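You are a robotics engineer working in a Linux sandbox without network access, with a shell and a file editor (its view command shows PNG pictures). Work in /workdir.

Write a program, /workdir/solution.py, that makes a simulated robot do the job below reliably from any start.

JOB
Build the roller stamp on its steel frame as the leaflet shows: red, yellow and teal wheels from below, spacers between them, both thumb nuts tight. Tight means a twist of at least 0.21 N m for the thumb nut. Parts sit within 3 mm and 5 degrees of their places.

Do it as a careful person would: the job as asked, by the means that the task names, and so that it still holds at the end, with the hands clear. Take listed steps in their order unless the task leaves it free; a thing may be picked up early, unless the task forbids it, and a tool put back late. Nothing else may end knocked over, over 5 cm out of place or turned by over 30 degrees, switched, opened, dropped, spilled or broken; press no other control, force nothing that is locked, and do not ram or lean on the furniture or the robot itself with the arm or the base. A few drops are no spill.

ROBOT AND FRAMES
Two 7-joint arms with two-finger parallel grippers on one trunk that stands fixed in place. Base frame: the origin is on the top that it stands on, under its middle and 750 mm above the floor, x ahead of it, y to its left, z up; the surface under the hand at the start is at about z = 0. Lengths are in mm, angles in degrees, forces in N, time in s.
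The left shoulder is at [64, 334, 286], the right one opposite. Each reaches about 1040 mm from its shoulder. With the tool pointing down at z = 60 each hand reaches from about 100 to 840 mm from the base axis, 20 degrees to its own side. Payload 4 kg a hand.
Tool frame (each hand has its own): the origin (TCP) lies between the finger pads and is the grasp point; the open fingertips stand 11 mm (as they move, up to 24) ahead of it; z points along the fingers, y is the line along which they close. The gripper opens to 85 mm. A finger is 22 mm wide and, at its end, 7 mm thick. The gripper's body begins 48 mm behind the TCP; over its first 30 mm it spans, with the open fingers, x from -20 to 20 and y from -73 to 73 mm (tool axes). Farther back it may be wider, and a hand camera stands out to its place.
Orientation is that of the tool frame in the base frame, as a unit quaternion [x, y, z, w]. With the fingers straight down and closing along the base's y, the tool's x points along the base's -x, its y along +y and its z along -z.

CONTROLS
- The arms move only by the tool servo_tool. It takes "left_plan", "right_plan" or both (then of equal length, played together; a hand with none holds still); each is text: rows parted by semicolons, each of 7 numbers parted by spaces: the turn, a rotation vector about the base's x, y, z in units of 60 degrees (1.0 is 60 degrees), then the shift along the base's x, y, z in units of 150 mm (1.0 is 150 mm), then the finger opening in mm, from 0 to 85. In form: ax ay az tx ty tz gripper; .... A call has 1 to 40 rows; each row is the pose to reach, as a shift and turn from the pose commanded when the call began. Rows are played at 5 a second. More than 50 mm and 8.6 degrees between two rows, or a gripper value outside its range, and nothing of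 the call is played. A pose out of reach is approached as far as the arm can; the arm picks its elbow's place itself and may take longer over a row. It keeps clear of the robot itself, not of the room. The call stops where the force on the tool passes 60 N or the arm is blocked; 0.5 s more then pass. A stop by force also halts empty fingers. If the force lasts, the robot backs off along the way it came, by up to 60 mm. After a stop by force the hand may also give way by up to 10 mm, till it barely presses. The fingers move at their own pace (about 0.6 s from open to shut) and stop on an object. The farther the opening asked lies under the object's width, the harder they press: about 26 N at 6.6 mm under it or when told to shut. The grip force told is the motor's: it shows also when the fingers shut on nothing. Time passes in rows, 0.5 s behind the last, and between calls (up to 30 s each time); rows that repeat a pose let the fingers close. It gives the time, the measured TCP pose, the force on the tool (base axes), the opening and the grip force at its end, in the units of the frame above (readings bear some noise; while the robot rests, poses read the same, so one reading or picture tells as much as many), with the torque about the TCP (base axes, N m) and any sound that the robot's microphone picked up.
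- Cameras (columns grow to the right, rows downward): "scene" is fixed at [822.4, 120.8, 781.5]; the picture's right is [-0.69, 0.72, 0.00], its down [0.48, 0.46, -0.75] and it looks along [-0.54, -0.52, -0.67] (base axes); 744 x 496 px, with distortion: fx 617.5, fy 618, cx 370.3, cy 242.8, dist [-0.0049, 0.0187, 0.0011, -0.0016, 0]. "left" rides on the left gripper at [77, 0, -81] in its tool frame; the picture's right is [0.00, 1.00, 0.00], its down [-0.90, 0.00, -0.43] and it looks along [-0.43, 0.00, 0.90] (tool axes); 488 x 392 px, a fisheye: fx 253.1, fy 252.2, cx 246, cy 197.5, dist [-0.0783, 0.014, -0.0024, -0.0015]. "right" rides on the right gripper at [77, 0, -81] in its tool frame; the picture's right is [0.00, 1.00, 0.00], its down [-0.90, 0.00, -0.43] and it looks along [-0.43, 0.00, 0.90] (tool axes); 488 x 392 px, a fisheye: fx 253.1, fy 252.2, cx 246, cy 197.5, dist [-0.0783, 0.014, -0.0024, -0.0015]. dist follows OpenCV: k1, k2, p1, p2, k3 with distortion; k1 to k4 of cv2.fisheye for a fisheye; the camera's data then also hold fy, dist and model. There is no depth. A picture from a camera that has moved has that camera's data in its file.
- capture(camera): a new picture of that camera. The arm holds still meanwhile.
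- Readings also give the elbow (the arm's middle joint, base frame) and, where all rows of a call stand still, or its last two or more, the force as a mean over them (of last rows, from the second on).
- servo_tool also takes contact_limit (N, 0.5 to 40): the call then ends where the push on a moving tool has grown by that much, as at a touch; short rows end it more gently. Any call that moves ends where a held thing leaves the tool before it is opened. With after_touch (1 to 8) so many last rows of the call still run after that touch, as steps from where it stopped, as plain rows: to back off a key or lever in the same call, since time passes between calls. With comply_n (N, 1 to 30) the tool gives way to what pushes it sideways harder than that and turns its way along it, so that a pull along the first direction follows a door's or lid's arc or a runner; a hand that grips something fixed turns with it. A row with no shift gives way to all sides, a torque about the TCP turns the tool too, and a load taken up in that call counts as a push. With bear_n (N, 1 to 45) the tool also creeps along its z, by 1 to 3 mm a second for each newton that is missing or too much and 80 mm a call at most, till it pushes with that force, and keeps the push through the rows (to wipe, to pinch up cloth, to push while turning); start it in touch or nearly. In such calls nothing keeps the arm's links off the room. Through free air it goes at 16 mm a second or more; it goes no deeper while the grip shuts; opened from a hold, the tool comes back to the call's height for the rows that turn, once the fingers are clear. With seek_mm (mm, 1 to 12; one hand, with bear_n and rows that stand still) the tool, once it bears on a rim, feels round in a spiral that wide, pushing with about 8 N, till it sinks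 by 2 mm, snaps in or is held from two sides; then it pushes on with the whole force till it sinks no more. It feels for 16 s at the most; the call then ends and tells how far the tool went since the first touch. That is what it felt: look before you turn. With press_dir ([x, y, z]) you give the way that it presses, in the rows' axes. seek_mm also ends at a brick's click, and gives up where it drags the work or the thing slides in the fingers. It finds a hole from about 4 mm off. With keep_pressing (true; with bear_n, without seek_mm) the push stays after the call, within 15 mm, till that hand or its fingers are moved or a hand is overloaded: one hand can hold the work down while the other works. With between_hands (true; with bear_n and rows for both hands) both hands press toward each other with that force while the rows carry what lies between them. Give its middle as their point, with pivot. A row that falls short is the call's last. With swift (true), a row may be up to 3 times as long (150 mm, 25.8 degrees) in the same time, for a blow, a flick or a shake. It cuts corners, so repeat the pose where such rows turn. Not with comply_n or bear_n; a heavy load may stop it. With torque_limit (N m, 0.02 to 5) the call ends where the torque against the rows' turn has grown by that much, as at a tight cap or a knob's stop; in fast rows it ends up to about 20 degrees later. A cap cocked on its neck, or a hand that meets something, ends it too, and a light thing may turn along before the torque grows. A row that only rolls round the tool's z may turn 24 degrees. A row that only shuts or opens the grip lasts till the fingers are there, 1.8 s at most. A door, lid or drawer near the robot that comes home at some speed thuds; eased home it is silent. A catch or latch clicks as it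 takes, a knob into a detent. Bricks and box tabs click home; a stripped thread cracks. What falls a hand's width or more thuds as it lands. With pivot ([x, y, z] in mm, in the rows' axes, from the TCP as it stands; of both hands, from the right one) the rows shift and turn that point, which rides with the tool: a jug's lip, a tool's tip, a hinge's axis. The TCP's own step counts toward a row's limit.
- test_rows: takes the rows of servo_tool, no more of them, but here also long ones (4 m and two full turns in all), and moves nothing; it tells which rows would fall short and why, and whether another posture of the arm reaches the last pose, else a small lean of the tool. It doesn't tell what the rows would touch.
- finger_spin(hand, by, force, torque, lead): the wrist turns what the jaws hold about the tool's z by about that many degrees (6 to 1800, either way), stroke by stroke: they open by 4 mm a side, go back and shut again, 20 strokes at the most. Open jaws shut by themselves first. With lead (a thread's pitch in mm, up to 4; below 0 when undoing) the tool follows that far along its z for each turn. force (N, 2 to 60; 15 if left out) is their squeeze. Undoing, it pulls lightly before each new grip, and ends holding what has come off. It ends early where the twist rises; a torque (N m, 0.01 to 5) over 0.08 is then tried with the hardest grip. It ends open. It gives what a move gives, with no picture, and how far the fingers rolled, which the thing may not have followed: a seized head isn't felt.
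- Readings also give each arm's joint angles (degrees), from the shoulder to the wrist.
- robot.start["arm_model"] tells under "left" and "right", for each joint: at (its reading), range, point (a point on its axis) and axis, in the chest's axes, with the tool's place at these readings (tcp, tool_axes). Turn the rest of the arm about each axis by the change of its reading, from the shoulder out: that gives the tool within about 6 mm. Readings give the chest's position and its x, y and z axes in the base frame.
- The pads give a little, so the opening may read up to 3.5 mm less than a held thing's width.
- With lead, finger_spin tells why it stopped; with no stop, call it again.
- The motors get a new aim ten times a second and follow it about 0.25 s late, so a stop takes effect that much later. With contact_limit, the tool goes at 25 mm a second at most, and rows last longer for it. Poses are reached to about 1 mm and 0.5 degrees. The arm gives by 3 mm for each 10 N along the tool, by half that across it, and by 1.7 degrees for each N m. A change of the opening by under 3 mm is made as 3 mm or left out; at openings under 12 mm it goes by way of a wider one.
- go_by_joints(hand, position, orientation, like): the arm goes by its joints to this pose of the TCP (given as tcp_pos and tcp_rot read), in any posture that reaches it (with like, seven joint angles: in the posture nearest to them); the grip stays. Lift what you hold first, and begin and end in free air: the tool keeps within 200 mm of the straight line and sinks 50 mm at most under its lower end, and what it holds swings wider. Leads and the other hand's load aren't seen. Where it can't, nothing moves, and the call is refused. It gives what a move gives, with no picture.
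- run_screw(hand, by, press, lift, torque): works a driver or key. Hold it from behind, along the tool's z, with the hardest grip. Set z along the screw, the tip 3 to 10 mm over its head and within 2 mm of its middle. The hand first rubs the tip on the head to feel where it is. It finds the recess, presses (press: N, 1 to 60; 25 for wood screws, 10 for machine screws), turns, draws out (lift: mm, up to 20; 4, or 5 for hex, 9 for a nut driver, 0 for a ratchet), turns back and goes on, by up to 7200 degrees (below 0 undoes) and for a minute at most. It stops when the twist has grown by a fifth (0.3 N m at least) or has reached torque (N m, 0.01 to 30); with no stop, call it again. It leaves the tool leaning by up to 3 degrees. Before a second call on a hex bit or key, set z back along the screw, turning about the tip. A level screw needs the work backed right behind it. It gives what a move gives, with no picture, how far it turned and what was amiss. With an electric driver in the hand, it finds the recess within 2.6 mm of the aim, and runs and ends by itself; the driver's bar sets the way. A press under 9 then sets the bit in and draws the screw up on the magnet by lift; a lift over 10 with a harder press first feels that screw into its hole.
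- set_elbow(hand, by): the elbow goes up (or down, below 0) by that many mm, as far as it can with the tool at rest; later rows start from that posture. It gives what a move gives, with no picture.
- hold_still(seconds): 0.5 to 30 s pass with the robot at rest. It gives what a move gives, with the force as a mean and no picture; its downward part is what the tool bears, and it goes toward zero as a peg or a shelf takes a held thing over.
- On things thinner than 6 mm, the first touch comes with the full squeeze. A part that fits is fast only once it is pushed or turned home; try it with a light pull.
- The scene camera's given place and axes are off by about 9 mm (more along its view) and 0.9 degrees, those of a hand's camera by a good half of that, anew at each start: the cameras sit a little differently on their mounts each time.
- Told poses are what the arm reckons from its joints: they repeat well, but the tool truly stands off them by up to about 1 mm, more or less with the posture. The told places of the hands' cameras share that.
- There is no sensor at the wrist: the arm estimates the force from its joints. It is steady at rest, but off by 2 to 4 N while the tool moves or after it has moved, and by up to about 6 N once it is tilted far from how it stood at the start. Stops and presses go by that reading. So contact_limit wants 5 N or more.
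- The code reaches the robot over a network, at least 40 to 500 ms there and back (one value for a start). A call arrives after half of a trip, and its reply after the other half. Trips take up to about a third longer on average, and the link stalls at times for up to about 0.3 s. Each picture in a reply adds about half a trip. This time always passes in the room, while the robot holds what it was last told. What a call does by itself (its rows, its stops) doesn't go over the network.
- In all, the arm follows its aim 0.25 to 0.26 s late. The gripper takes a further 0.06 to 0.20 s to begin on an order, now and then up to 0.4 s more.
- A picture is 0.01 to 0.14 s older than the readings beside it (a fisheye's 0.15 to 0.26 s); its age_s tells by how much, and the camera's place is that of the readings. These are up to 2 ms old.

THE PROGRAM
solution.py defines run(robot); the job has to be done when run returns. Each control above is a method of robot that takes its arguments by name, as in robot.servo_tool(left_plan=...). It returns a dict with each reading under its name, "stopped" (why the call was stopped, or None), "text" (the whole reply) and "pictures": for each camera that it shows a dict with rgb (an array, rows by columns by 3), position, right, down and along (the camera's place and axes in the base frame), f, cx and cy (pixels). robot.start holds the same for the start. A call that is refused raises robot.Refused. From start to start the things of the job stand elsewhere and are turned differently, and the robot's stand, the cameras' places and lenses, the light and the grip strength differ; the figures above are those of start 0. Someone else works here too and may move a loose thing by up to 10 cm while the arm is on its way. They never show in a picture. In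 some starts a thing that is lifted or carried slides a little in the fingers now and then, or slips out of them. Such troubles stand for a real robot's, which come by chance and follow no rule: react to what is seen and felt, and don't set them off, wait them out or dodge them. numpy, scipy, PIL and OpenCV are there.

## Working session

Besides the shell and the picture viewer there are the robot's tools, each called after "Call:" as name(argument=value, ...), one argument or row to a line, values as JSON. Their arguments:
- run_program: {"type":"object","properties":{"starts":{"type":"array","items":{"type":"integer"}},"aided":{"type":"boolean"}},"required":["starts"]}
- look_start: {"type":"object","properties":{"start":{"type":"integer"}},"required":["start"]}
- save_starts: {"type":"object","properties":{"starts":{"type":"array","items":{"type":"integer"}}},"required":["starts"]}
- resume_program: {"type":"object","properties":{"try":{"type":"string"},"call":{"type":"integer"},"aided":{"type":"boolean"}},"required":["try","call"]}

Start 0 reads:
time_s: 0.0
left_tcp_pos: [457.3, -48.9, 363.6]
left_tcp_rot: [0.0, 1.0, 0.0, 0.0]
left_force: [0.0, 0.0, 0.0]
left_moment: [0.0, 0.0, 0.0]
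left_width: 85.3
left_finger_force: 0.0
left_joint angles: [44.8, 34.2, 3.1, 48.5, -1.7, 97.3, 137.5]
left_elbow: [232.1, 167.1, 632.9]
right_tcp_pos: [207.8, -782.1, 284.8]
right_tcp_rot: [0.001, 1.0, -0.001, 0.0]
right_force: [0.0, 0.0, 0.0]
right_moment: [0.0, 0.0, 0.0]
right_width: 85.3
right_finger_force: 0.1
right_joint angles: [-56.5, 24.5, 24.1, 80.8, -10.0, 76.6, -99.2]
right_elbow: [152.9, -480.9, 668.0]
chest position: [-0.2, -0.2, 285.6]
chest axes: [[1.0, 0.0, 0.0], [0.0, 1.0, 0.0], [0.0, 0.0, 1.0]]
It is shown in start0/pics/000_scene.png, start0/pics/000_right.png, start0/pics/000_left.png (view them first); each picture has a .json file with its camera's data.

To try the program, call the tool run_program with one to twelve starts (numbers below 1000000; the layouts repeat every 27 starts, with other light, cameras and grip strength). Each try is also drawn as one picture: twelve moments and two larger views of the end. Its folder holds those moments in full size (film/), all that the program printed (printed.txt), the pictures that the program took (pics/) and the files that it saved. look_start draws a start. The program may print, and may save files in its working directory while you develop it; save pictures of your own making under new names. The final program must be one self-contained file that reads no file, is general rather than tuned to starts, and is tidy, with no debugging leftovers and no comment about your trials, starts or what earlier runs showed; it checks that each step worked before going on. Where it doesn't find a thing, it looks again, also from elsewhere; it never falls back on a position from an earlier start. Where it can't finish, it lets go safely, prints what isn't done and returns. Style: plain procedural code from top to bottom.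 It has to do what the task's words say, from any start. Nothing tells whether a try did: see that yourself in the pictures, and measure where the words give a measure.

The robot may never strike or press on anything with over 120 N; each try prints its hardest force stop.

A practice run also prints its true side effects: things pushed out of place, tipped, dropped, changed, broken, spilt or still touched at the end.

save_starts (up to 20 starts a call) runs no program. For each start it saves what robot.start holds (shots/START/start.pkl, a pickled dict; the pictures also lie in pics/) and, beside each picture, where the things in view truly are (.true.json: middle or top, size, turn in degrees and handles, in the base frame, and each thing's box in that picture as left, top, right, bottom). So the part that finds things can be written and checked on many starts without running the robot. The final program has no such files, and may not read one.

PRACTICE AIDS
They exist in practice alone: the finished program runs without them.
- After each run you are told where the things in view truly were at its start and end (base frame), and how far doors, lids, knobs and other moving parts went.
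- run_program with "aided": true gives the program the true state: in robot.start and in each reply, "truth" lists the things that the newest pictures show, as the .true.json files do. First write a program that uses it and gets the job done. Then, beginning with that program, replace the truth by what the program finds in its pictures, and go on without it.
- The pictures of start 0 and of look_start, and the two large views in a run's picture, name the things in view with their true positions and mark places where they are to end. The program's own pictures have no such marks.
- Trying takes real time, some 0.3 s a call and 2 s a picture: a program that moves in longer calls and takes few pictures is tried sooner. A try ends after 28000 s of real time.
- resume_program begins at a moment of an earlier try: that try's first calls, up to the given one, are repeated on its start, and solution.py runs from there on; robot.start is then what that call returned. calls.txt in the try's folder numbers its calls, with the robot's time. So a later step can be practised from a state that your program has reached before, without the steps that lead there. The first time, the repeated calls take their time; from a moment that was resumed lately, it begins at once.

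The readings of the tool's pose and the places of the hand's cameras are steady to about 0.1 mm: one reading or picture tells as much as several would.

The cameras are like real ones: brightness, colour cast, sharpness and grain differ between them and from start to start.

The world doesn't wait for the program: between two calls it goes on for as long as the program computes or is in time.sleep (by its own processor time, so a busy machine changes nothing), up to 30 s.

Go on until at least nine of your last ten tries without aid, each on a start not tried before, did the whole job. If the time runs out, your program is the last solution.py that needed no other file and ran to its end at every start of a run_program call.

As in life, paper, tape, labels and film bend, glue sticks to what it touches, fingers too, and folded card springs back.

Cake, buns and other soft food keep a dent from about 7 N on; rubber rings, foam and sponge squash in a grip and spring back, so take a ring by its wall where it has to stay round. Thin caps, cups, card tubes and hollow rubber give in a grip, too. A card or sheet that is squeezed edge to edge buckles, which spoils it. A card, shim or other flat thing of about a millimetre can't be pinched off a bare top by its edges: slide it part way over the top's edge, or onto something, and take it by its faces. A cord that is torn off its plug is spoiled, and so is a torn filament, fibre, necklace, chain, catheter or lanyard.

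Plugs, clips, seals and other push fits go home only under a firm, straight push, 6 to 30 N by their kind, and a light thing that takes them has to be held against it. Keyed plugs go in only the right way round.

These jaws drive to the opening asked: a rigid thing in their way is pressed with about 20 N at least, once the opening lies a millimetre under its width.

```bash
cd /workdir; ls -laR . | head -50; cat start0/pics/*.json; nproc; free -g; python3 -c "import cv2, scipy, numpy; print(cv2.__version__, scipy.__version__, numpy.__version__)"; pip list 2>/dev/null
```

```text
.:
total 16
drwxr-xr-x  4 agent agent 4096 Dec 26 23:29 .
drwxr-xr-x 22 root  root  4096 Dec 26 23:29 ..
drwxr-xr-x  2 agent agent 4096 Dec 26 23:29 pics
drwxr-xr-x  3 agent agent 4096 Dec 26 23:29 start0

./pics:
total 8
drwxr-xr-x 2 agent agent 4096 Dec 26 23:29 .
drwxr-xr-x 4 agent agent 4096 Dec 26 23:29 ..

./start0:
total 12
drwxr-xr-x 3 agent agent 4096 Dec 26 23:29 .
drwxr-xr-x 4 agent agent 4096 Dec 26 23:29 ..
drwxr-xr-x 2 agent agent 4096 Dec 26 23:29 pics

./start0/pics:
total 1096
drwxr-xr-x 2 agent agent   4096 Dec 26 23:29 .
drwxr-xr-x 3 agent agent   4096 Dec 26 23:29 ..
-rw-r--r-- 1 agent agent    270 Jan  1  1970 000_left.json
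-rw-r--r-- 1 agent agent 255817 Jan  1  1970 000_left.png
-rw-r--r-- 1 agent agent    272 Jan  1  1970 000_right.json
-rw-r--r-- 1 agent agent 300923 Jan  1  1970 000_right.png
-rw-r--r-- 1 agent agent    273 Jan  1  1970 000_scene.json
-rw-r--r-- 1 agent agent 538603 Jan  1  1970 000_scene.png
{"position": [381.2, -48.5, 444.9], "right": [0.0016, 1.0, -0.0004], "down": [0.9031, -0.0012, 0.4293], "along": [0.4293, -0.001, -0.9031], "f": 253.1, "cx": 246.0, "cy": 197.5, "fy": 252.2, "dist": [-0.0783, 0.014, -0.0024, -0.0015], "model": "fisheye", "age_s": 0.206}{"position": [131.4, -781.8, 365.8], "right": [0.0033, 1.0, -0.0021], "down": [0.9031, -0.0021, 0.4296], "along": [0.4296, -0.0034, -0.9031], "f": 253.1, "cx": 246.0, "cy": 197.5, "fy": 252.2, "dist": [-0.0783, 0.014, -0.0024, -0.0015], "model": "fisheye", "age_s": 0.246}{"position": [822.4, 120.8, 781.5], "right": [-0.6938, 0.7201, 0.0], "down": [0.4789, 0.4614, -0.7468], "along": [-0.5378, -0.5181, -0.665], "f": 617.5, "cx": 370.3, "cy": 242.8, "fy": 618.0, "dist": [-0.0049, 0.0187, 0.0011, -0.0016, 0], "model": "radial", "age_s": 0.108}2
               total        used        free      shared  buff/cache   available
Mem:               3           0           3           0           0           3
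Swap:              0           0           0
4.12.0 1.16.1 2.3.5
```

View /workdir/start0/pics/000_scene.png

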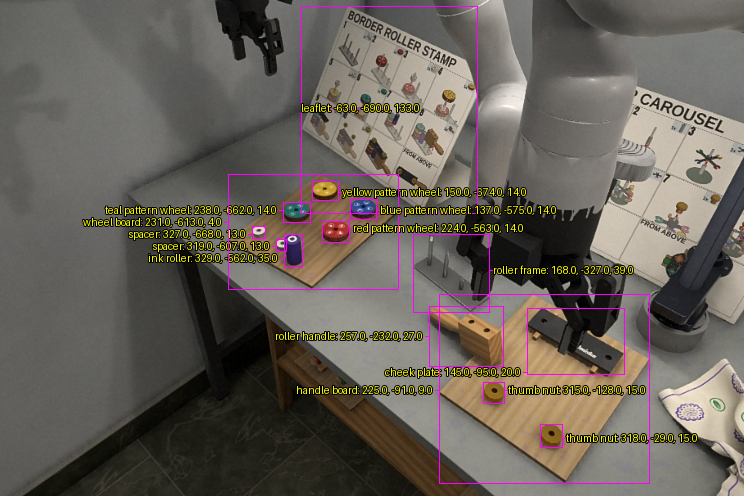

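View /workdir/start0/pics/000_left.png

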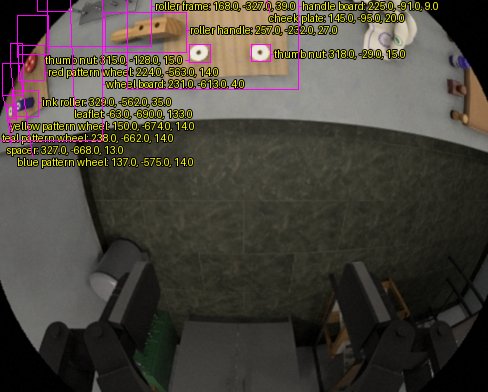

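View /workdir/start0/pics/000_right.png

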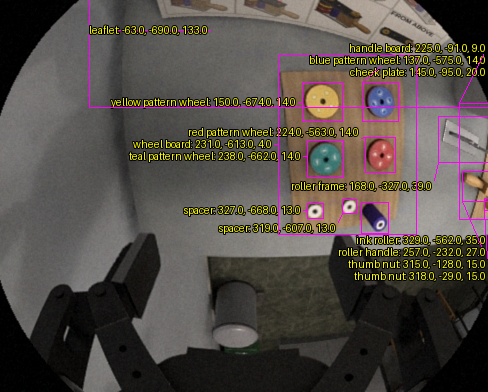

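Call:
save_starts(
  starts=[0,1,2,3,4,5,6,7,8,9,10,11,12,13],
)

```text
shots/0: start.pkl, pics/000_scene.true.json, pics/000_right.true.json, pics/000_left.true.json
shots/1: start.pkl, pics/000_scene.true.json, pics/000_right.true.json, pics/000_left.true.json
shots/2: start.pkl, pics/000_scene.true.json, pics/000_right.true.json, pics/000_left.true.json
shots/3: start.pkl, pics/000_scene.true.json, pics/000_right.true.json, pics/000_left.true.json
shots/4: start.pkl, pics/000_scene.true.json, pics/000_right.true.json, pics/000_left.true.json
shots/5: start.pkl, pics/000_scene.true.json, pics/000_right.true.json, pics/000_left.true.json
shots/6: start.pkl, pics/000_scene.true.json, pics/000_right.true.json, pics/000_left.true.json
shots/7: start.pkl, pics/000_scene.true.json, pics/000_right.true.json, pics/000_left.true.json
shots/8: start.pkl, pics/000_scene.true.json, pics/000_right.true.json, pics/000_left.true.json
shots/9: start.pkl, pics/000_scene.true.json, pics/000_right.true.json, pics/000_left.true.json
shots/10: start.pkl, pics/000_scene.true.json, pics/000_right.true.json, pics/000_left.true.json
shots/11: start.pkl, pics/000_scene.true.json, pics/000_right.true.json, pics/000_left.true.json
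shots/12: start.pkl, pics/000_scene.true.json, pics/000_right.true.json, pics/000_left.true.json
shots/13: start.pkl, pics/000_scene.true.json, pics/000_right.true.json, pics/000_left.true.json
```

Call:
save_starts(
  starts=[14,15,16,17,18,19,20,21,22,23,24,25,26],
)

```text
shots/14: start.pkl, pics/000_scene.true.json, pics/000_right.true.json, pics/000_left.true.json
shots/15: start.pkl, pics/000_scene.true.json, pics/000_right.true.json, pics/000_left.true.json
shots/16: start.pkl, pics/000_scene.true.json, pics/000_right.true.json, pics/000_left.true.json
shots/17: start.pkl, pics/000_scene.true.json, pics/000_right.true.json, pics/000_left.true.json
shots/18: start.pkl, pics/000_scene.true.json, pics/000_right.true.json, pics/000_left.true.json
shots/19: start.pkl, pics/000_scene.true.json, pics/000_right.true.json, pics/000_left.true.json
shots/20: start.pkl, pics/000_scene.true.json, pics/000_right.true.json, pics/000_left.true.json
shots/21: start.pkl, pics/000_scene.true.json, pics/000_right.true.json, pics/000_left.true.json
shots/22: start.pkl, pics/000_scene.true.json, pics/000_right.true.json, pics/000_left.true.json
shots/23: start.pkl, pics/000_scene.true.json, pics/000_right.true.json, pics/000_left.true.json
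shots/24: start.pkl, pics/000_scene.true.json, pics/000_right.true.json, pics/000_left.true.json
shots/25: start.pkl, pics/000_scene.true.json, pics/000_right.true.json, pics/000_left.true.json
shots/26: start.pkl, pics/000_scene.true.json, pics/000_right.true.json, pics/000_left.true.json
```

```bash
cd /workdir; ls -R shots/0 pics | head -40; cat shots/0/pics/000_scene.true.json; python3 -c "
import pickle
s=pickle.load(open('shots/0/start.pkl','rb'))
for k,v in s.items():
    if k=='pictures':
        for c,p in v.items(): print(c,{a:(b if a!='rgb' else b.shape) for a,b in p.items()})
    else: print(k,repr(v))
"
```

```text
pics:

shots/0:
pics
start.pkl

shots/0/pics:
000_left.json
000_left.png
000_left.true.json
000_right.json
000_right.png
000_right.true.json
000_scene.json
000_scene.png
000_scene.true.json
{"time_s": 0.0, "things": [{"name": "roller frame", "centre": [168.0, -327.0, 39.0], "size": [144.0, 48.0, 78.0], "yaw": 84.0, "tilt": 0, "foot_top_z": [0.0, 78.0], "box": [413, 234, 489, 312]}, {"name": "red pattern wheel", "centre": [224.0, -563.0, 14.0], "size": [52.0, 52.0, 12.0], "yaw": -7.0, "tilt": 0, "foot_top_z": [8.0, 20.0], "box": [322, 221, 349, 242]}, {"name": "yellow pattern wheel", "centre": [150.0, -674.0, 14.0], "size": [52.0, 52.0, 12.0], "yaw": 68.0, "tilt": 0, "foot_top_z": [8.0, 20.0], "box": [312, 181, 338, 200]}, {"name": "teal pattern wheel", "centre": [238.0, -662.0, 14.0], "size": [52.0, 52.0, 12.0], "yaw": 18.0, "tilt": 0, "foot_top_z": [8.0, 20.0], "box": [283, 202, 310, 222]}, {"name": "spacer", "centre": [327.0, -668.0, 13.0], "size": [24.0, 24.0, 9.0], "yaw": -82.0, "tilt": 0, "foot_top_z": [8.0, 17.0], "box": [252, 226, 265, 238]}, {"name": "spacer", "centre": [319.0, -607.0, 13.0], "size": [24.0, 24.0, 9.0], "yaw": -82.0, "tilt":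 0, "foot_top_z": [8.0, 17.0], "box": [276, 239, 286, 251]}, {"name": "ink roller", "centre": [329.0, -562.0, 35.0], "size": [28.0, 28.0, 53.0], "yaw": 26.0, "tilt": 0, "foot_top_z": [8.0, 61.0], "box": [284, 234, 302, 266]}, {"name": "roller handle", "centre": [257.0, -232.0, 27.0], "size": [142.0, 28.0, 55.0], "yaw": -97.0, "tilt": 14, "foot_top_z": [-17.0, 71.0], "box": [429, 306, 503, 366]}, {"name": "cheek plate", "centre": [145.0, -95.0, 20.0], "size": [144.0, 48.0, 6.0], "yaw": 92.0, "tilt": 0, "foot_top_z": [17.0, 23.0], "box": [527, 308, 624, 374]}, {"name": "thumb nut", "centre": [315.0, -128.0, 15.0], "size": [30.0, 30.0, 14.0], "yaw": -88.0, "tilt": 0, "foot_top_z": [8.0, 22.0], "box": [483, 382, 504, 403]}, {"name": "thumb nut", "centre": [318.0, -29.0, 15.0], "size": [30.0, 30.0, 14.0], "yaw": 2.0, "tilt": 0, "foot_top_z": [8.0, 22.0], "box": [540, 424, 562, 447]}, {"name": "wheel board", "centre": [231.0, -613.0, 4.0], "size": [210.0, 270.0, 8.0], "yaw": 98.0, "tilt": 0, "foot_top_z": [0.0, 8.0], "box": [228, 174, 398, 289]}, {"name": "leaflet", "centre": [-63.0, -690.0, 133.0], "size": [420.0, 193.0, 265.0], "yaw": 84.0, "tilt": 0, "foot_top_z": [0.0, 265.0], "box": [301, 6, 477, 213]}, {"name": "blue pattern wheel", "centre": [137.0, -575.0, 14.0], "size": [52.0, 52.0, 12.0], "yaw": 18.0, "tilt": 0, "foot_top_z": [8.0, 20.0], "box": [350, 199, 376, 219]}, {"name": "handle board", "centre": [225.0, -91.0, 9.0], "size": [210.0, 270.0, 17.0], "yaw": 92.0, "tilt": 0, "foot_top_z": [0.0, 17.0], "box": [439, 294, 649, 483]}]}stopped None
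text 'time_s: 0.0\nleft_tcp_pos: [457.3, -48.9, 363.6]\nleft_tcp_rot: [0.0, 1.0, 0.0, 0.0]\nleft_force: [0.0, 0.0, 0.0]\nleft_moment: [0.0, 0.0, 0.0]\nleft_width: 85.3\nleft_finger_force: 0.0\nleft_joint angles: [44.8, 34.2, 3.1, 48.5, -1.7, 97.3, 137.5]\nleft_elbow: [232.1, 167.1, 632.9]\nright_tcp_pos: [207.8, -782.1, 284.8]\nright_tcp_rot: [0.001, 1.0, -0.001, 0.0]\nright_force: [0.0, 0.0, 0.0]\nright_moment: [0.0, 0.0, 0.0]\nright_width: 85.3\nright_finger_force: 0.1\nright_joint angles: [-56.5, 24.5, 24.1, 80.8, -10.0, 76.6, -99.2]\nright_elbow: [152.9, -480.9, 668.0]\nchest position: [-0.2, -0.2, 285.6]\nchest axes: [[1.0, 0.0, 0.0], [0.0, 1.0, 0.0], [0.0, 0.0, 1.0]]'
time_s 0.0
left_tcp_pos [457.3, -48.9, 363.6]
left_tcp_rot [0.0, 1.0, 0.0, 0.0]
left_force [0.0, 0.0, 0.0]
left_moment [0.0, 0.0, 0.0]
left_width 85.3
left_finger_force 0.0
left_joint angles [44.8, 34.2, 3.1, 48.5, -1.7, 97.3, 137.5]
left_elbow [232.1, 167.1, 632.9]
right_tcp_pos [207.8, -782.1, 284.8]
right_tcp_rot [0.001, 1.0, -0.001, 0.0]
right_force [0.0, 0.0, 0.0]
right_moment [0.0, 0.0, 0.0]
right_width 85.3
right_finger_force 0.1
right_joint angles [-56.5, 24.5, 24.1, 80.8, -10.0, 76.6, -99.2]
right_elbow [152.9, -480.9, 668.0]
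chest position [-0.2, -0.2, 285.6]
chest axes [[1.0, 0.0, 0.0], [0.0, 1.0, 0.0], [0.0, 0.0, 1.0]]
scene {'position': array([822.4, 120.8, 781.5]), 'right': array([-0.6938,  0.7201,  0.    ]), 'down': array([ 0.4789,  0.4614, -0.7468]), 'along': array([-0.5378, -0.5181, -0.665 ]), 'f': 617.5, 'cx': 370.3, 'cy': 242.8, 'fy': 618.0, 'dist': array([-0.0049,  0.0187,  0.0011, -0.0016,  0.    ]), 'model': 'radial', 'age_s': 0.108, 'rgb': (496, 744, 3)}
right {'position': array([ 131.4, -781.8,  365.8]), 'right': array([ 0.0033,  1.    , -0.0021]), 'down': array([ 0.9031, -0.0021,  0.4296]), 'along': array([ 0.4296, -0.0034, -0.9031]), 'f': 253.1, 'cx': 246.0, 'cy': 197.5, 'fy': 252.2, 'dist': array([-0.0783,  0.014 , -0.0024, -0.0015]), 'model': 'fisheye', 'age_s': 0.246, 'rgb': (392, 488, 3)}
left {'position': array([381.2, -48.5, 444.9]), 'right': array([ 1.6e-03,  1.0e+00, -4.0e-04]), 'down': array([ 0.9031, -0.0012,  0.4293]), 'along': array([ 0.4293, -0.001 , -0.9031]), 'f': 253.1, 'cx': 246.0, 'cy': 197.5, 'fy': 252.2, 'dist': array([-0.0783,  0.014 , -0.0024, -0.0015]), 'model': 'fisheye', 'age_s': 0.206, 'rgb': (392, 488, 3)}
arm_model {'left': {'at': [44.83, 34.25, 3.05, 48.5, -1.71, 97.27, 137.49], 'range': [[-175.0, 175.0], [-126.0, 126.0], [-175.0, 175.0], [2.0, 145.0], [-175.0, 175.0], [-117.0, 117.0], [-175.0, 175.0]], 'point': [[60.0, 330.0, -128.3], [63.8, 333.8, 0.0], [152.3, 254.9, 173.9], [231.9, 166.7, 347.7], [380.0, 22.2, 373.9], [457.3, -48.9, 387.3], [457.3, -49.0, 219.9]], 'axis': [[0.0, 0.0, -1.0], [0.705, 0.7092, 0.0], [0.3991, -0.3967, 0.8266], [0.6728, 0.7392, 0.0299], [0.731, -0.6705, 0.1268], [0.6759, 0.737, 0.0003], [0.0003, 0.0001, -1.0]], 'slides': [False, False, False, False, False, False, False], 'tcp': [457.3, -49.0, 77.8], 'tool_axes': [[-1.0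, 0.0002, -0.0003], [0.0002, 1.0, 0.0001], [0.0003, 0.0001, -1.0]]}, 'right': {'at': [-56.48, 24.52, 24.06, 80.84, -10.02, 76.64, -99.21], 'range': [[-175.0, 175.0], [-126.0, 126.0], [-175.0, 175.0], [2.0, 145.0], [-175.0, 175.0], [-117.0, 117.0], [-175.0, 175.0]], 'point': [[60.0, -330.0, -128.3], [55.5, -333.0, 0.0], [98.4, -409.3, 191.4], [152.8, -480.8, 381.8], [191.0, -679.9, 332.9], [207.5, -781.7, 308.6], [207.8, -781.9, 141.2]], 'axis': [[0.0, 0.0, 1.0], [0.8337, 0.5522, 0.0], [-0.2292, 0.346, -0.9098], [0.9661, 0.195, -0.1692], [-0.1539, 0.9611, 0.2293], [0.9874, 0.158, 0.0003], [-0.0005, 0.0016, 1.0]], 'slides': [False, False, False, False, False, False, False], 'tcp': [207.8, -782.2, -0.9], 'tool_axes': [[-1.0, 0.002, -0.0005], [0.002, 1.0, -0.0016], [0.0005, -0.0016, -1.0]]}}
```

```bash
cd /workdir; mkdir -p dev; cat > dev/mont.py <<'E'
import cv2,sys,numpy as np
def mont(ims,cols,scale=1.0):
    ims=[cv2.resize(i,None,fx=scale,fy=scale,interpolation=cv2.INTER_AREA if scale<1 else cv2.INTER_CUBIC) for i in ims]
    h=max(i.shape[0] for i in ims); w=max(i.shape[1] for i in ims)
    rows=(len(ims)+cols-1)//cols
    M=np.zeros((rows*h,cols*w,3),np.uint8)
    for k,i in enumerate(ims):
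        M[k//cols*h:k//cols*h+i.shape[0],k%cols*w:k%cols*w+i.shape[1]]=i
    return M
if __name__=='__main__':
    out,cols,scale=sys.argv[1],int(sys.argv[2]),float(sys.argv[3])
    ims=[]
    for f in sys.argv[4:]:
        i=cv2.imread(f); cv2.putText(i,f.split('/')[-1] if 'shots' not in f else f,(5,15),0,0.5,(0,255,255),1); ims.append(i)
    cv2.imwrite(out,mont(ims,cols,scale))
E
python3 dev/mont.py dev/m1.png 3 0.85 shots/{0,1,2,3,4,5,6,7,8}/pics/000_scene.png
python3 dev/mont.py dev/m2.png 3 0.85 shots/{9,10,11,12,13,14,15,16,17}/pics/000_scene.png
python3 dev/mont.py dev/m3.png 3 0.85 shots/{18,19,20,21,22,23,24,25,26}/pics/000_scene.png
python3 - <<'E'
import json,pickle
for s in range(27):
    T={}
    for c in ['scene','left','right']:
        seen={}
        for t in json.load(open(f'shots/{s}/pics/000_{c}.true.json'))['things']:
            T[(t['name'],tuple(t['centre']))]=t
    st=pickle.load(open(f'shots/{s}/start.pkl','rb'))
    print('==',s,st['left_tcp_pos'],st['right_tcp_pos'],st['pictures']['scene']['position'], st['chest position'])
    print('  '+'; '.join(f"{n.replace(' pattern wheel','')} {int(c[0])},{int(c[1])},{int(c[2])} y{t['yaw']:.0f}"+(f" t{t['tilt']}" if t['tilt'] else '') for (n,c),t in sorted(T.items())))
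E
```

```text
== 0 [457.3, -48.9, 363.6] [207.8, -782.1, 284.8] [822.4 120.8 781.5] [-0.2, -0.2, 285.6]
  blue 137,-575,14 y18; cheek plate 145,-95,20 y92; handle board 225,-91,9 y92; ink roller 329,-562,35 y26; leaflet -63,-690,133 y84; red 224,-563,14 y-7; roller frame 168,-327,39 y84; roller handle 257,-232,27 y-97 t14; spacer 319,-607,13 y-82; spacer 327,-668,13 y-82; teal 238,-662,14 y18; thumb nut 315,-128,15 y-88; thumb nut 318,-29,15 y2; wheel board 231,-613,4 y98; yellow 150,-674,14 y68
== 1 [458.7, -32.0, 363.9] [62.3, -677.0, 347.1] [1061.   295.9  944.3] [0.1, -0.0, 285.9]
  blue 130,-542,14 y-3; cheek plate 121,-86,20 y87; handle board 201,-90,9 y87; ink roller 305,-569,35 y-103; leaflet -87,-656,133 y85; red 222,-547,14 y-8; roller frame 207,-381,39 y96; roller handle 187,-134,35 y-97; spacer 260,-704,13 y-42; spacer 290,-635,13 y-103; teal 194,-659,14 y-3; thumb nut 289,-119,15 y-105; thumb nut 290,-54,15 y-93; wheel board 205,-610,4 y77; yellow 108,-639,14 y47
== 2 [459.3, -18.4, 363.7] [169.6, -662.1, 350.5] [ 658.4 -812.   867.2] [-0.1, -0.0, 285.8]
  blue 119,-605,14 y18; cheek plate 142,-88,20 y88; handle board 222,-90,9 y88; ink roller 291,-568,35 y-82; leaflet -125,-606,133 y98; red 199,-607,14 y-142; roller frame 228,-360,39 y101; roller handle 94,-189,27 y95; spacer 297,-678,13 y-113; spacer 301,-636,13 y-82; teal 220,-692,14 y18; thumb nut 290,-129,15 y72; thumb nut 311,-52,15 y-92; wheel board 213,-642,4 y98; yellow 133,-704,14 y68
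== 3 [459.8, -1.6, 364.0] [210.4, -781.4, 293.7] [815.2 -14.9 862. ] [-0.0, -0.0, 285.8]
  blue 129,-530,14 y16; cheek plate 149,-107,20 y87; handle board 229,-110,9 y87; ink roller 303,-501,35 y-84; leaflet -142,-627,133 y80; red 216,-521,14 y-9; roller frame 223,-334,39 y114; roller handle 241,-164,35 y78; spacer 309,-568,13 y-84; spacer 315,-630,13 y-84; teal 227,-640,14 y11; thumb nut 315,-155,15 y-93; thumb nut 318,-75,15 y-93; wheel board 221,-571,4 y96; yellow 127,-627,14 y-3
== 4 [452.4, -81.9, 328.7] [359.0, -511.0, 341.4] [ 538.1 -496.6 1454.7] [-0.1, 0.1, 285.9]
  blue 144,-613,14 y26; cheek plate 179,-94,20 y74; handle board 255,-116,9 y74; ink roller 317,-563,35 y141; red 229,-588,14 y1; roller frame 160,-346,39 y87; roller handle 260,-118,35 y74; spacer 329,-618,13 y-74; spacer 338,-661,13 y75; teal 257,-684,14 y26; thumb nut 329,-179,15 y-106; thumb nut 351,-102,15 y-106; wheel board 243,-636,4 y106; yellow 164,-690,14 y123
== 5 [457.0, -47.7, 363.6] [209.9, -781.1, 282.5] [ 570.3 -542.  1110.1] [-0.0, 0.0, 285.8]
  blue 161,-502,14 y7; cheek plate 185,-77,20 y92; handle board 265,-75,9 y92; ink roller 342,-524,35 y170; leaflet -70,-671,133 y83; red 258,-515,14 y157; roller frame 180,-341,39 y59; roller handle 337,-209,27 y-1; spacer 331,-629,13 y-93; spacer 347,-573,13 y-157; teal 244,-606,14 y7; thumb nut 354,-112,15 y-88; thumb nut 362,-25,15 y-84; wheel board 246,-556,4 y87; yellow 156,-602,14 y57
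== 6 [455.6, -61.1, 364.4] [380.4, -552.8, 313.4] [ 667.1 -821.7  936. ] [0.1, -0.1, 285.9]
  blue 160,-555,14 y25; cheek plate 159,-76,20 y88; handle board 239,-78,9 y88; ink roller 328,-499,35 y-75; red 246,-533,14 y0; roller frame 180,-350,39 y70; roller handle 253,-212,27 y-6; spacer 331,-574,13 y-102; spacer 361,-625,13 y-75; teal 271,-630,14 y25; thumb nut 309,-111,15 y-91; thumb nut 328,-41,15 y-92; wheel board 258,-581,4 y105; yellow 186,-652,14 y75
== 7 [459.6, -16.8, 363.4] [207.3, -782.0, 304.2] [-102.1  -48.   800.5] [0.0, 0.1, 285.6]
  blue 132,-510,14 y10; cheek plate 142,-90,20 y84; handle board 222,-98,9 y84; ink roller 308,-497,35 y-90; leaflet -119,-580,133 y87; red 220,-510,14 y-15; roller frame 177,-355,39 y109; roller handle 361,-200,27 y-97; spacer 308,-565,13 y-90; spacer 309,-627,13 y-90; teal 208,-605,14 y159; thumb nut 305,-137,15 y4; thumb nut 313,-67,15 y-96; wheel board 220,-560,4 y90; yellow 119,-622,14 y-162
== 8 [452.4, -81.7, 341.2] [172.4, -661.4, 340.6] [ 850.6  146.6 1221.9] [0.1, -0.0, 285.6]
  blue 151,-564,14 y19; cheek plate 181,-81,20 y84; handle board 260,-89,9 y84; ink roller 316,-539,35 y130; leaflet -136,-622,133 y80; red 238,-550,14 y-6; roller frame 195,-349,39 y87; roller handle 81,-186,14 y-98 t90; spacer 333,-592,13 y-81; spacer 343,-653,13 y-81; teal 253,-649,14 y19; thumb nut 335,-129,15 y-117; thumb nut 352,-59,15 y-96; wheel board 246,-600,4 y99; yellow 166,-663,14 y69
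== 9 [459.0, -16.4, 363.2] [69.8, -805.4, 305.4] [ 528.5 -354.5 1087.8] [0.1, -0.0, 286.0]
  blue 174,-540,14 y-13; cheek plate 182,-88,20 y79; handle board 260,-103,9 y79; ink roller 340,-598,35 y-113; leaflet -68,-624,133 y88; red 255,-575,14 y-38; roller frame 179,-354,39 y107; roller handle 261,-155,35 y-87; spacer 289,-718,13 y-113; spacer 313,-661,13 y-113; teal 215,-667,14 y-13; thumb nut 339,-160,15 y-101; thumb nut 368,-94,15 y-19; wheel board 235,-621,4 y67; yellow 134,-632,14 y37
== 10 [458.0, -41.2, 363.9] [208.9, -781.8, 277.6] [ 827.4 -866.4  752.9] [0.1, -0.0, 285.8]
  blue 186,-520,14 y12; cheek plate 174,-120,20 y90; handle board 254,-121,9 y90; ink roller 361,-501,35 y-88; leaflet -66,-680,133 y108; red 292,-513,14 y-48; roller frame 216,-358,39 y79; roller handle 235,-174,35 y91; spacer 364,-569,13 y-88; spacer 366,-631,13 y-88; teal 278,-617,14 y12; thumb nut 349,-95,15 y-162; thumb nut 361,-172,15 y-115; wheel board 276,-567,4 y92; yellow 190,-620,14 y62
== 11 [457.0, -50.7, 363.1] [67.6, -805.4, 278.6] [545.8 113.  964. ] [0.1, 0.1, 285.9]
  blue 183,-534,14 y-17; cheek plate 182,-91,20 y97; handle board 261,-81,9 y97; ink roller 345,-605,35 y-117; leaflet -136,-687,133 y90; red 262,-575,14 y-42; roller frame 187,-309,39 y62; roller handle 304,-226,26 y-70 t13; spacer 265,-730,13 y170; spacer 314,-665,13 y-117; teal 216,-664,14 y-17; thumb nut 344,-31,15 y-83; thumb nut 353,-111,15 y-83; wheel board 239,-619,4 y63; yellow 137,-623,14 y33
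== 12 [537.2, -82.2, 307.0] [166.4, -662.5, 325.3] [1229.4  483.7 1319.1] [-0.1, -0.2, 285.8]
  blue 177,-596,14 y16; cheek plate 160,-84,20 y87; handle board 239,-88,9 y87; ink roller 351,-567,35 y-84; leaflet -103,-670,133 y89; red 265,-587,14 y-9; roller frame 183,-345,39 y81; roller handle 141,-232,14 y-175 t90; spacer 355,-652,13 y-140; spacer 359,-703,13 y-145; teal 284,-698,14 y-166; thumb nut 324,-37,15 y67; thumb nut 325,-132,15 y-93; wheel board 270,-637,4 y96; yellow 187,-695,14 y66
== 13 [459.9, -2.8, 363.2] [61.8, -676.5, 334.3] [ 709.9 -839.4  849.6] [0.0, 0.0, 286.0]
  blue 99,-554,14 y13; cheek plate 182,-138,20 y99; handle board 261,-126,9 y99; ink roller 274,-532,35 y-87; leaflet -179,-592,133 y89; red 186,-549,14 y-12; roller frame 197,-385,39 y112; roller handle 94,-40,27 y89; spacer 281,-661,13 y-87; spacer 288,-616,13 y-76; teal 193,-649,14 y13; thumb nut 342,-73,15 y-81; thumb nut 354,-152,15 y-81; wheel board 190,-599,4 y93; yellow 105,-654,14 y63
== 14 [451.0, -89.5, 298.8] [333.7, -507.1, 348.5] [1168.9  502.7  449.8] [0.1, 0.1, 285.8]
  blue 142,-524,14 y1; cheek plate 119,-78,20 y91; handle board 199,-77,9 y91; ink roller 318,-541,35 y-99; red 229,-539,14 y-24; roller frame 229,-320,39 y-33; roller handle 210,-159,35 y57; spacer 297,-669,13 y-99; spacer 307,-608,13 y-99; teal 213,-637,14 y1; thumb nut 287,-35,15 y-89; thumb nut 288,-115,15 y-89; wheel board 221,-588,4 y81; yellow 126,-623,14 y51
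== 15 [453.7, -75.1, 363.5] [168.4, -662.9, 316.5] [ 445.8 -380.1 1096.1] [0.2, 0.1, 285.8]
  blue 115,-619,14 y17; cheek plate 177,-95,20 y92; handle board 257,-92,9 y92; ink roller 302,-594,35 y-173; leaflet -102,-607,133 y91; red 203,-609,14 y-8; roller frame 173,-344,39 y71; roller handle 311,-245,14 y-15 t90; spacer 296,-655,13 y-83; spacer 311,-694,13 y179; teal 214,-708,14 y17; thumb nut 344,-49,15 y-88; thumb nut 347,-129,15 y-88; wheel board 208,-659,4 y97; yellow 127,-718,14 y67
== 16 [542.5, -24.6, 292.1] [207.7, -781.1, 304.1] [ 542.7 -492.4 1055.6] [0.1, 0.2, 285.8]
  blue 132,-503,14 y5; cheek plate 186,-88,20 y95; handle board 266,-81,9 y95; ink roller 308,-507,35 y-95; leaflet -135,-580,133 y93; red 219,-511,14 y-20; roller frame 243,-330,39 y135; roller handle 318,-223,14 y2 t90; spacer 296,-636,13 y-95; spacer 302,-574,13 y-95; teal 210,-610,14 y5; thumb nut 349,-44,15 y-111; thumb nut 357,-113,15 y-85; wheel board 215,-561,4 y85; yellow 123,-603,14 y55
== 17 [535.5, -91.2, 270.9] [406.9, -617.5, 283.4] [ 755.  -869.6  863.2] [0.0, 0.2, 285.7]
  blue 164,-521,14 y12; cheek plate 108,-132,20 y90; handle board 188,-132,9 y90; ink roller 358,-494,35 y19; red 252,-519,14 y-13; roller frame 156,-363,39 y88; roller handle 165,-162,35 y-90; spacer 342,-573,13 y-88; spacer 343,-635,13 y-88; teal 255,-619,14 y12; thumb nut 276,-172,15 y-90; thumb nut 287,-85,15 y167; wheel board 254,-569,4 y92; yellow 147,-628,14 y-54
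== 18 [455.2, -64.5, 364.1] [209.4, -781.7, 281.2] [ 530.4 -383.2 1098.6] [-0.1, 0.0, 286.0]
  blue 164,-624,14 y21; cheek plate 162,-139,20 y103; handle board 240,-120,9 y103; ink roller 316,-568,35 y-24; leaflet -127,-677,133 y92; red 250,-606,14 y-4; roller frame 212,-355,39 y79; roller handle 332,-202,35 y23; spacer 348,-644,13 y-79; spacer 360,-705,13 y-79; teal 270,-718,14 y-95; thumb nut 316,-61,15 y-77; thumb nut 335,-139,15 y-77; wheel board 260,-655,4 y101; yellow 184,-722,14 y71
== 19 [536.2, -89.9, 259.1] [205.1, -781.0, 286.0] [551.2 190.2 881.1] [-0.1, 0.0, 285.9]
  blue 137,-558,14 y-5; cheek plate 145,-89,20 y80; handle board 223,-104,9 y80; ink roller 311,-590,35 y-105; leaflet -106,-665,133 y94; red 242,-577,14 y-9; roller frame 220,-349,39 y96; roller handle 218,-66,35 y80; spacer 263,-719,13 y25; spacer 294,-656,13 y-105; teal 197,-677,14 y-5; thumb nut 303,-158,15 y-100; thumb nut 317,-80,15 y-100; wheel board 210,-628,4 y75; yellow 112,-654,14 y45
== 20 [456.1, -60.8, 363.9] [166.7, -662.5, 364.0] [1135.   188.9  917.8] [0.1, 0.1, 285.9]
  blue 110,-588,14 y17; cheek plate 156,-133,20 y102; handle board 234,-116,9 y102; ink roller 283,-556,35 y-83; leaflet -112,-695,133 y75; red 197,-578,14 y-8; roller frame 204,-368,39 y96; roller handle 239,-116,35 y102; spacer 296,-641,13 y58; spacer 298,-685,13 y-83; teal 208,-677,14 y17; thumb nut 325,-46,15 y168; thumb nut 328,-136,15 y-78; wheel board 203,-627,4 y97; yellow 138,-701,14 y10
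== 21 [453.1, -79.1, 331.9] [68.3, -805.7, 254.6] [993.7 211.1 960.6] [0.1, -0.0, 285.8]
  blue 95,-640,14 y28; cheek plate 139,-113,20 y97; handle board 219,-103,9 y97; ink roller 258,-574,35 y-72; leaflet -141,-609,133 y86; red 178,-613,14 y3; roller frame 205,-375,39 y108; roller handle 319,-243,14 y-176 t90; spacer 282,-651,13 y-135; spacer 298,-698,13 y-72; teal 209,-708,14 y28; thumb nut 285,-55,15 y-25; thumb nut 311,-132,15 y-83; wheel board 194,-660,4 y108; yellow 126,-735,14 y78
== 22 [459.3, -8.5, 363.5] [67.4, -805.0, 254.0] [804.9 205.7 653.6] [-0.2, 0.1, 285.9]
  blue 102,-529,14 y8; cheek plate 128,-142,20 y88; ink roller 278,-523,35 y-92; leaflet -135,-670,133 y82; red 186,-543,14 y63; roller frame 197,-348,39 y83; roller handle 185,-185,35 y94; spacer 274,-653,13 y-92; spacer 276,-591,13 y-92; teal 176,-646,14 y-95; thumb nut 274,-194,15 y-73; thumb nut 298,-108,15 y-92; wheel board 188,-582,4 y88; yellow 99,-629,14 y58
== 23 [459.5, -12.9, 363.9] [169.3, -662.1, 344.4] [ 392.8 -677.4 1104.6] [0.1, 0.2, 285.7]
  blue 122,-599,14 y19; cheek plate 168,-81,20 y75; handle board 245,-102,9 y75; ink roller 294,-558,35 y-81; leaflet -142,-654,133 y84; red 209,-584,14 y-6; roller frame 243,-344,39 y74; roller handle 244,-174,35 y74; spacer 305,-626,13 y-81; spacer 310,-666,13 y80; teal 225,-683,14 y19; thumb nut 320,-164,15 y-105; thumb nut 340,-87,15 y-105; wheel board 217,-634,4 y99; yellow 138,-697,14 y69
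== 24 [456.9, -50.1, 363.6] [166.7, -662.5, 341.6] [1034.2  327.2  963.4] [-0.1, 0.1, 286.0]
  blue 186,-546,14 y-12; cheek plate 176,-112,20 y91; handle board 256,-110,9 y91; ink roller 354,-601,35 y-112; leaflet -95,-637,133 y81; red 267,-579,14 y-37; roller frame 220,-377,39 y72; roller handle 233,-107,35 y-87; spacer 304,-722,13 y-112; spacer 326,-652,13 y162; teal 230,-672,14 y-12; thumb nut 326,-50,15 y-12; thumb nut 331,-161,15 y57; wheel board 249,-626,4 y68; yellow 148,-639,14 y38
== 25 [459.7, -25.8, 363.4] [169.1, -662.4, 313.6] [ 821.2 -860.9  695.4] [-0.0, 0.0, 285.9]
  blue 132,-581,14 y27; cheek plate 180,-114,20 y96; handle board 260,-106,9 y96; ink roller 296,-518,35 y-73; leaflet -124,-637,133 y103; red 216,-555,14 y2; roller frame 181,-320,39 y57; roller handle 295,-217,35 y-71; spacer 313,-604,13 y64; spacer 334,-642,13 y-73; teal 245,-651,14 y27; thumb nut 343,-57,15 y-84; thumb nut 351,-137,15 y-84; wheel board 230,-603,4 y107; yellow 161,-677,14 y77
== 26 [454.5, -69.0, 364.0] [206.3, -781.5, 270.1] [ 758.  -836.6  788.3] [-0.1, 0.1, 285.8]
  blue 149,-548,14 y17; cheek plate 161,-115,20 y98; handle board 240,-104,9 y98; ink roller 322,-516,35 y-83; leaflet -88,-640,133 y104; red 253,-554,14 y154; roller frame 163,-354,39 y91; roller handle 245,-104,35 y98; spacer 330,-584,13 y-83; spacer 337,-645,13 y-83; teal 247,-637,14 y17; thumb nut 333,-39,15 y2; thumb nut 339,-121,15 y15; wheel board 242,-588,4 y97; yellow 160,-648,14 y67
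```

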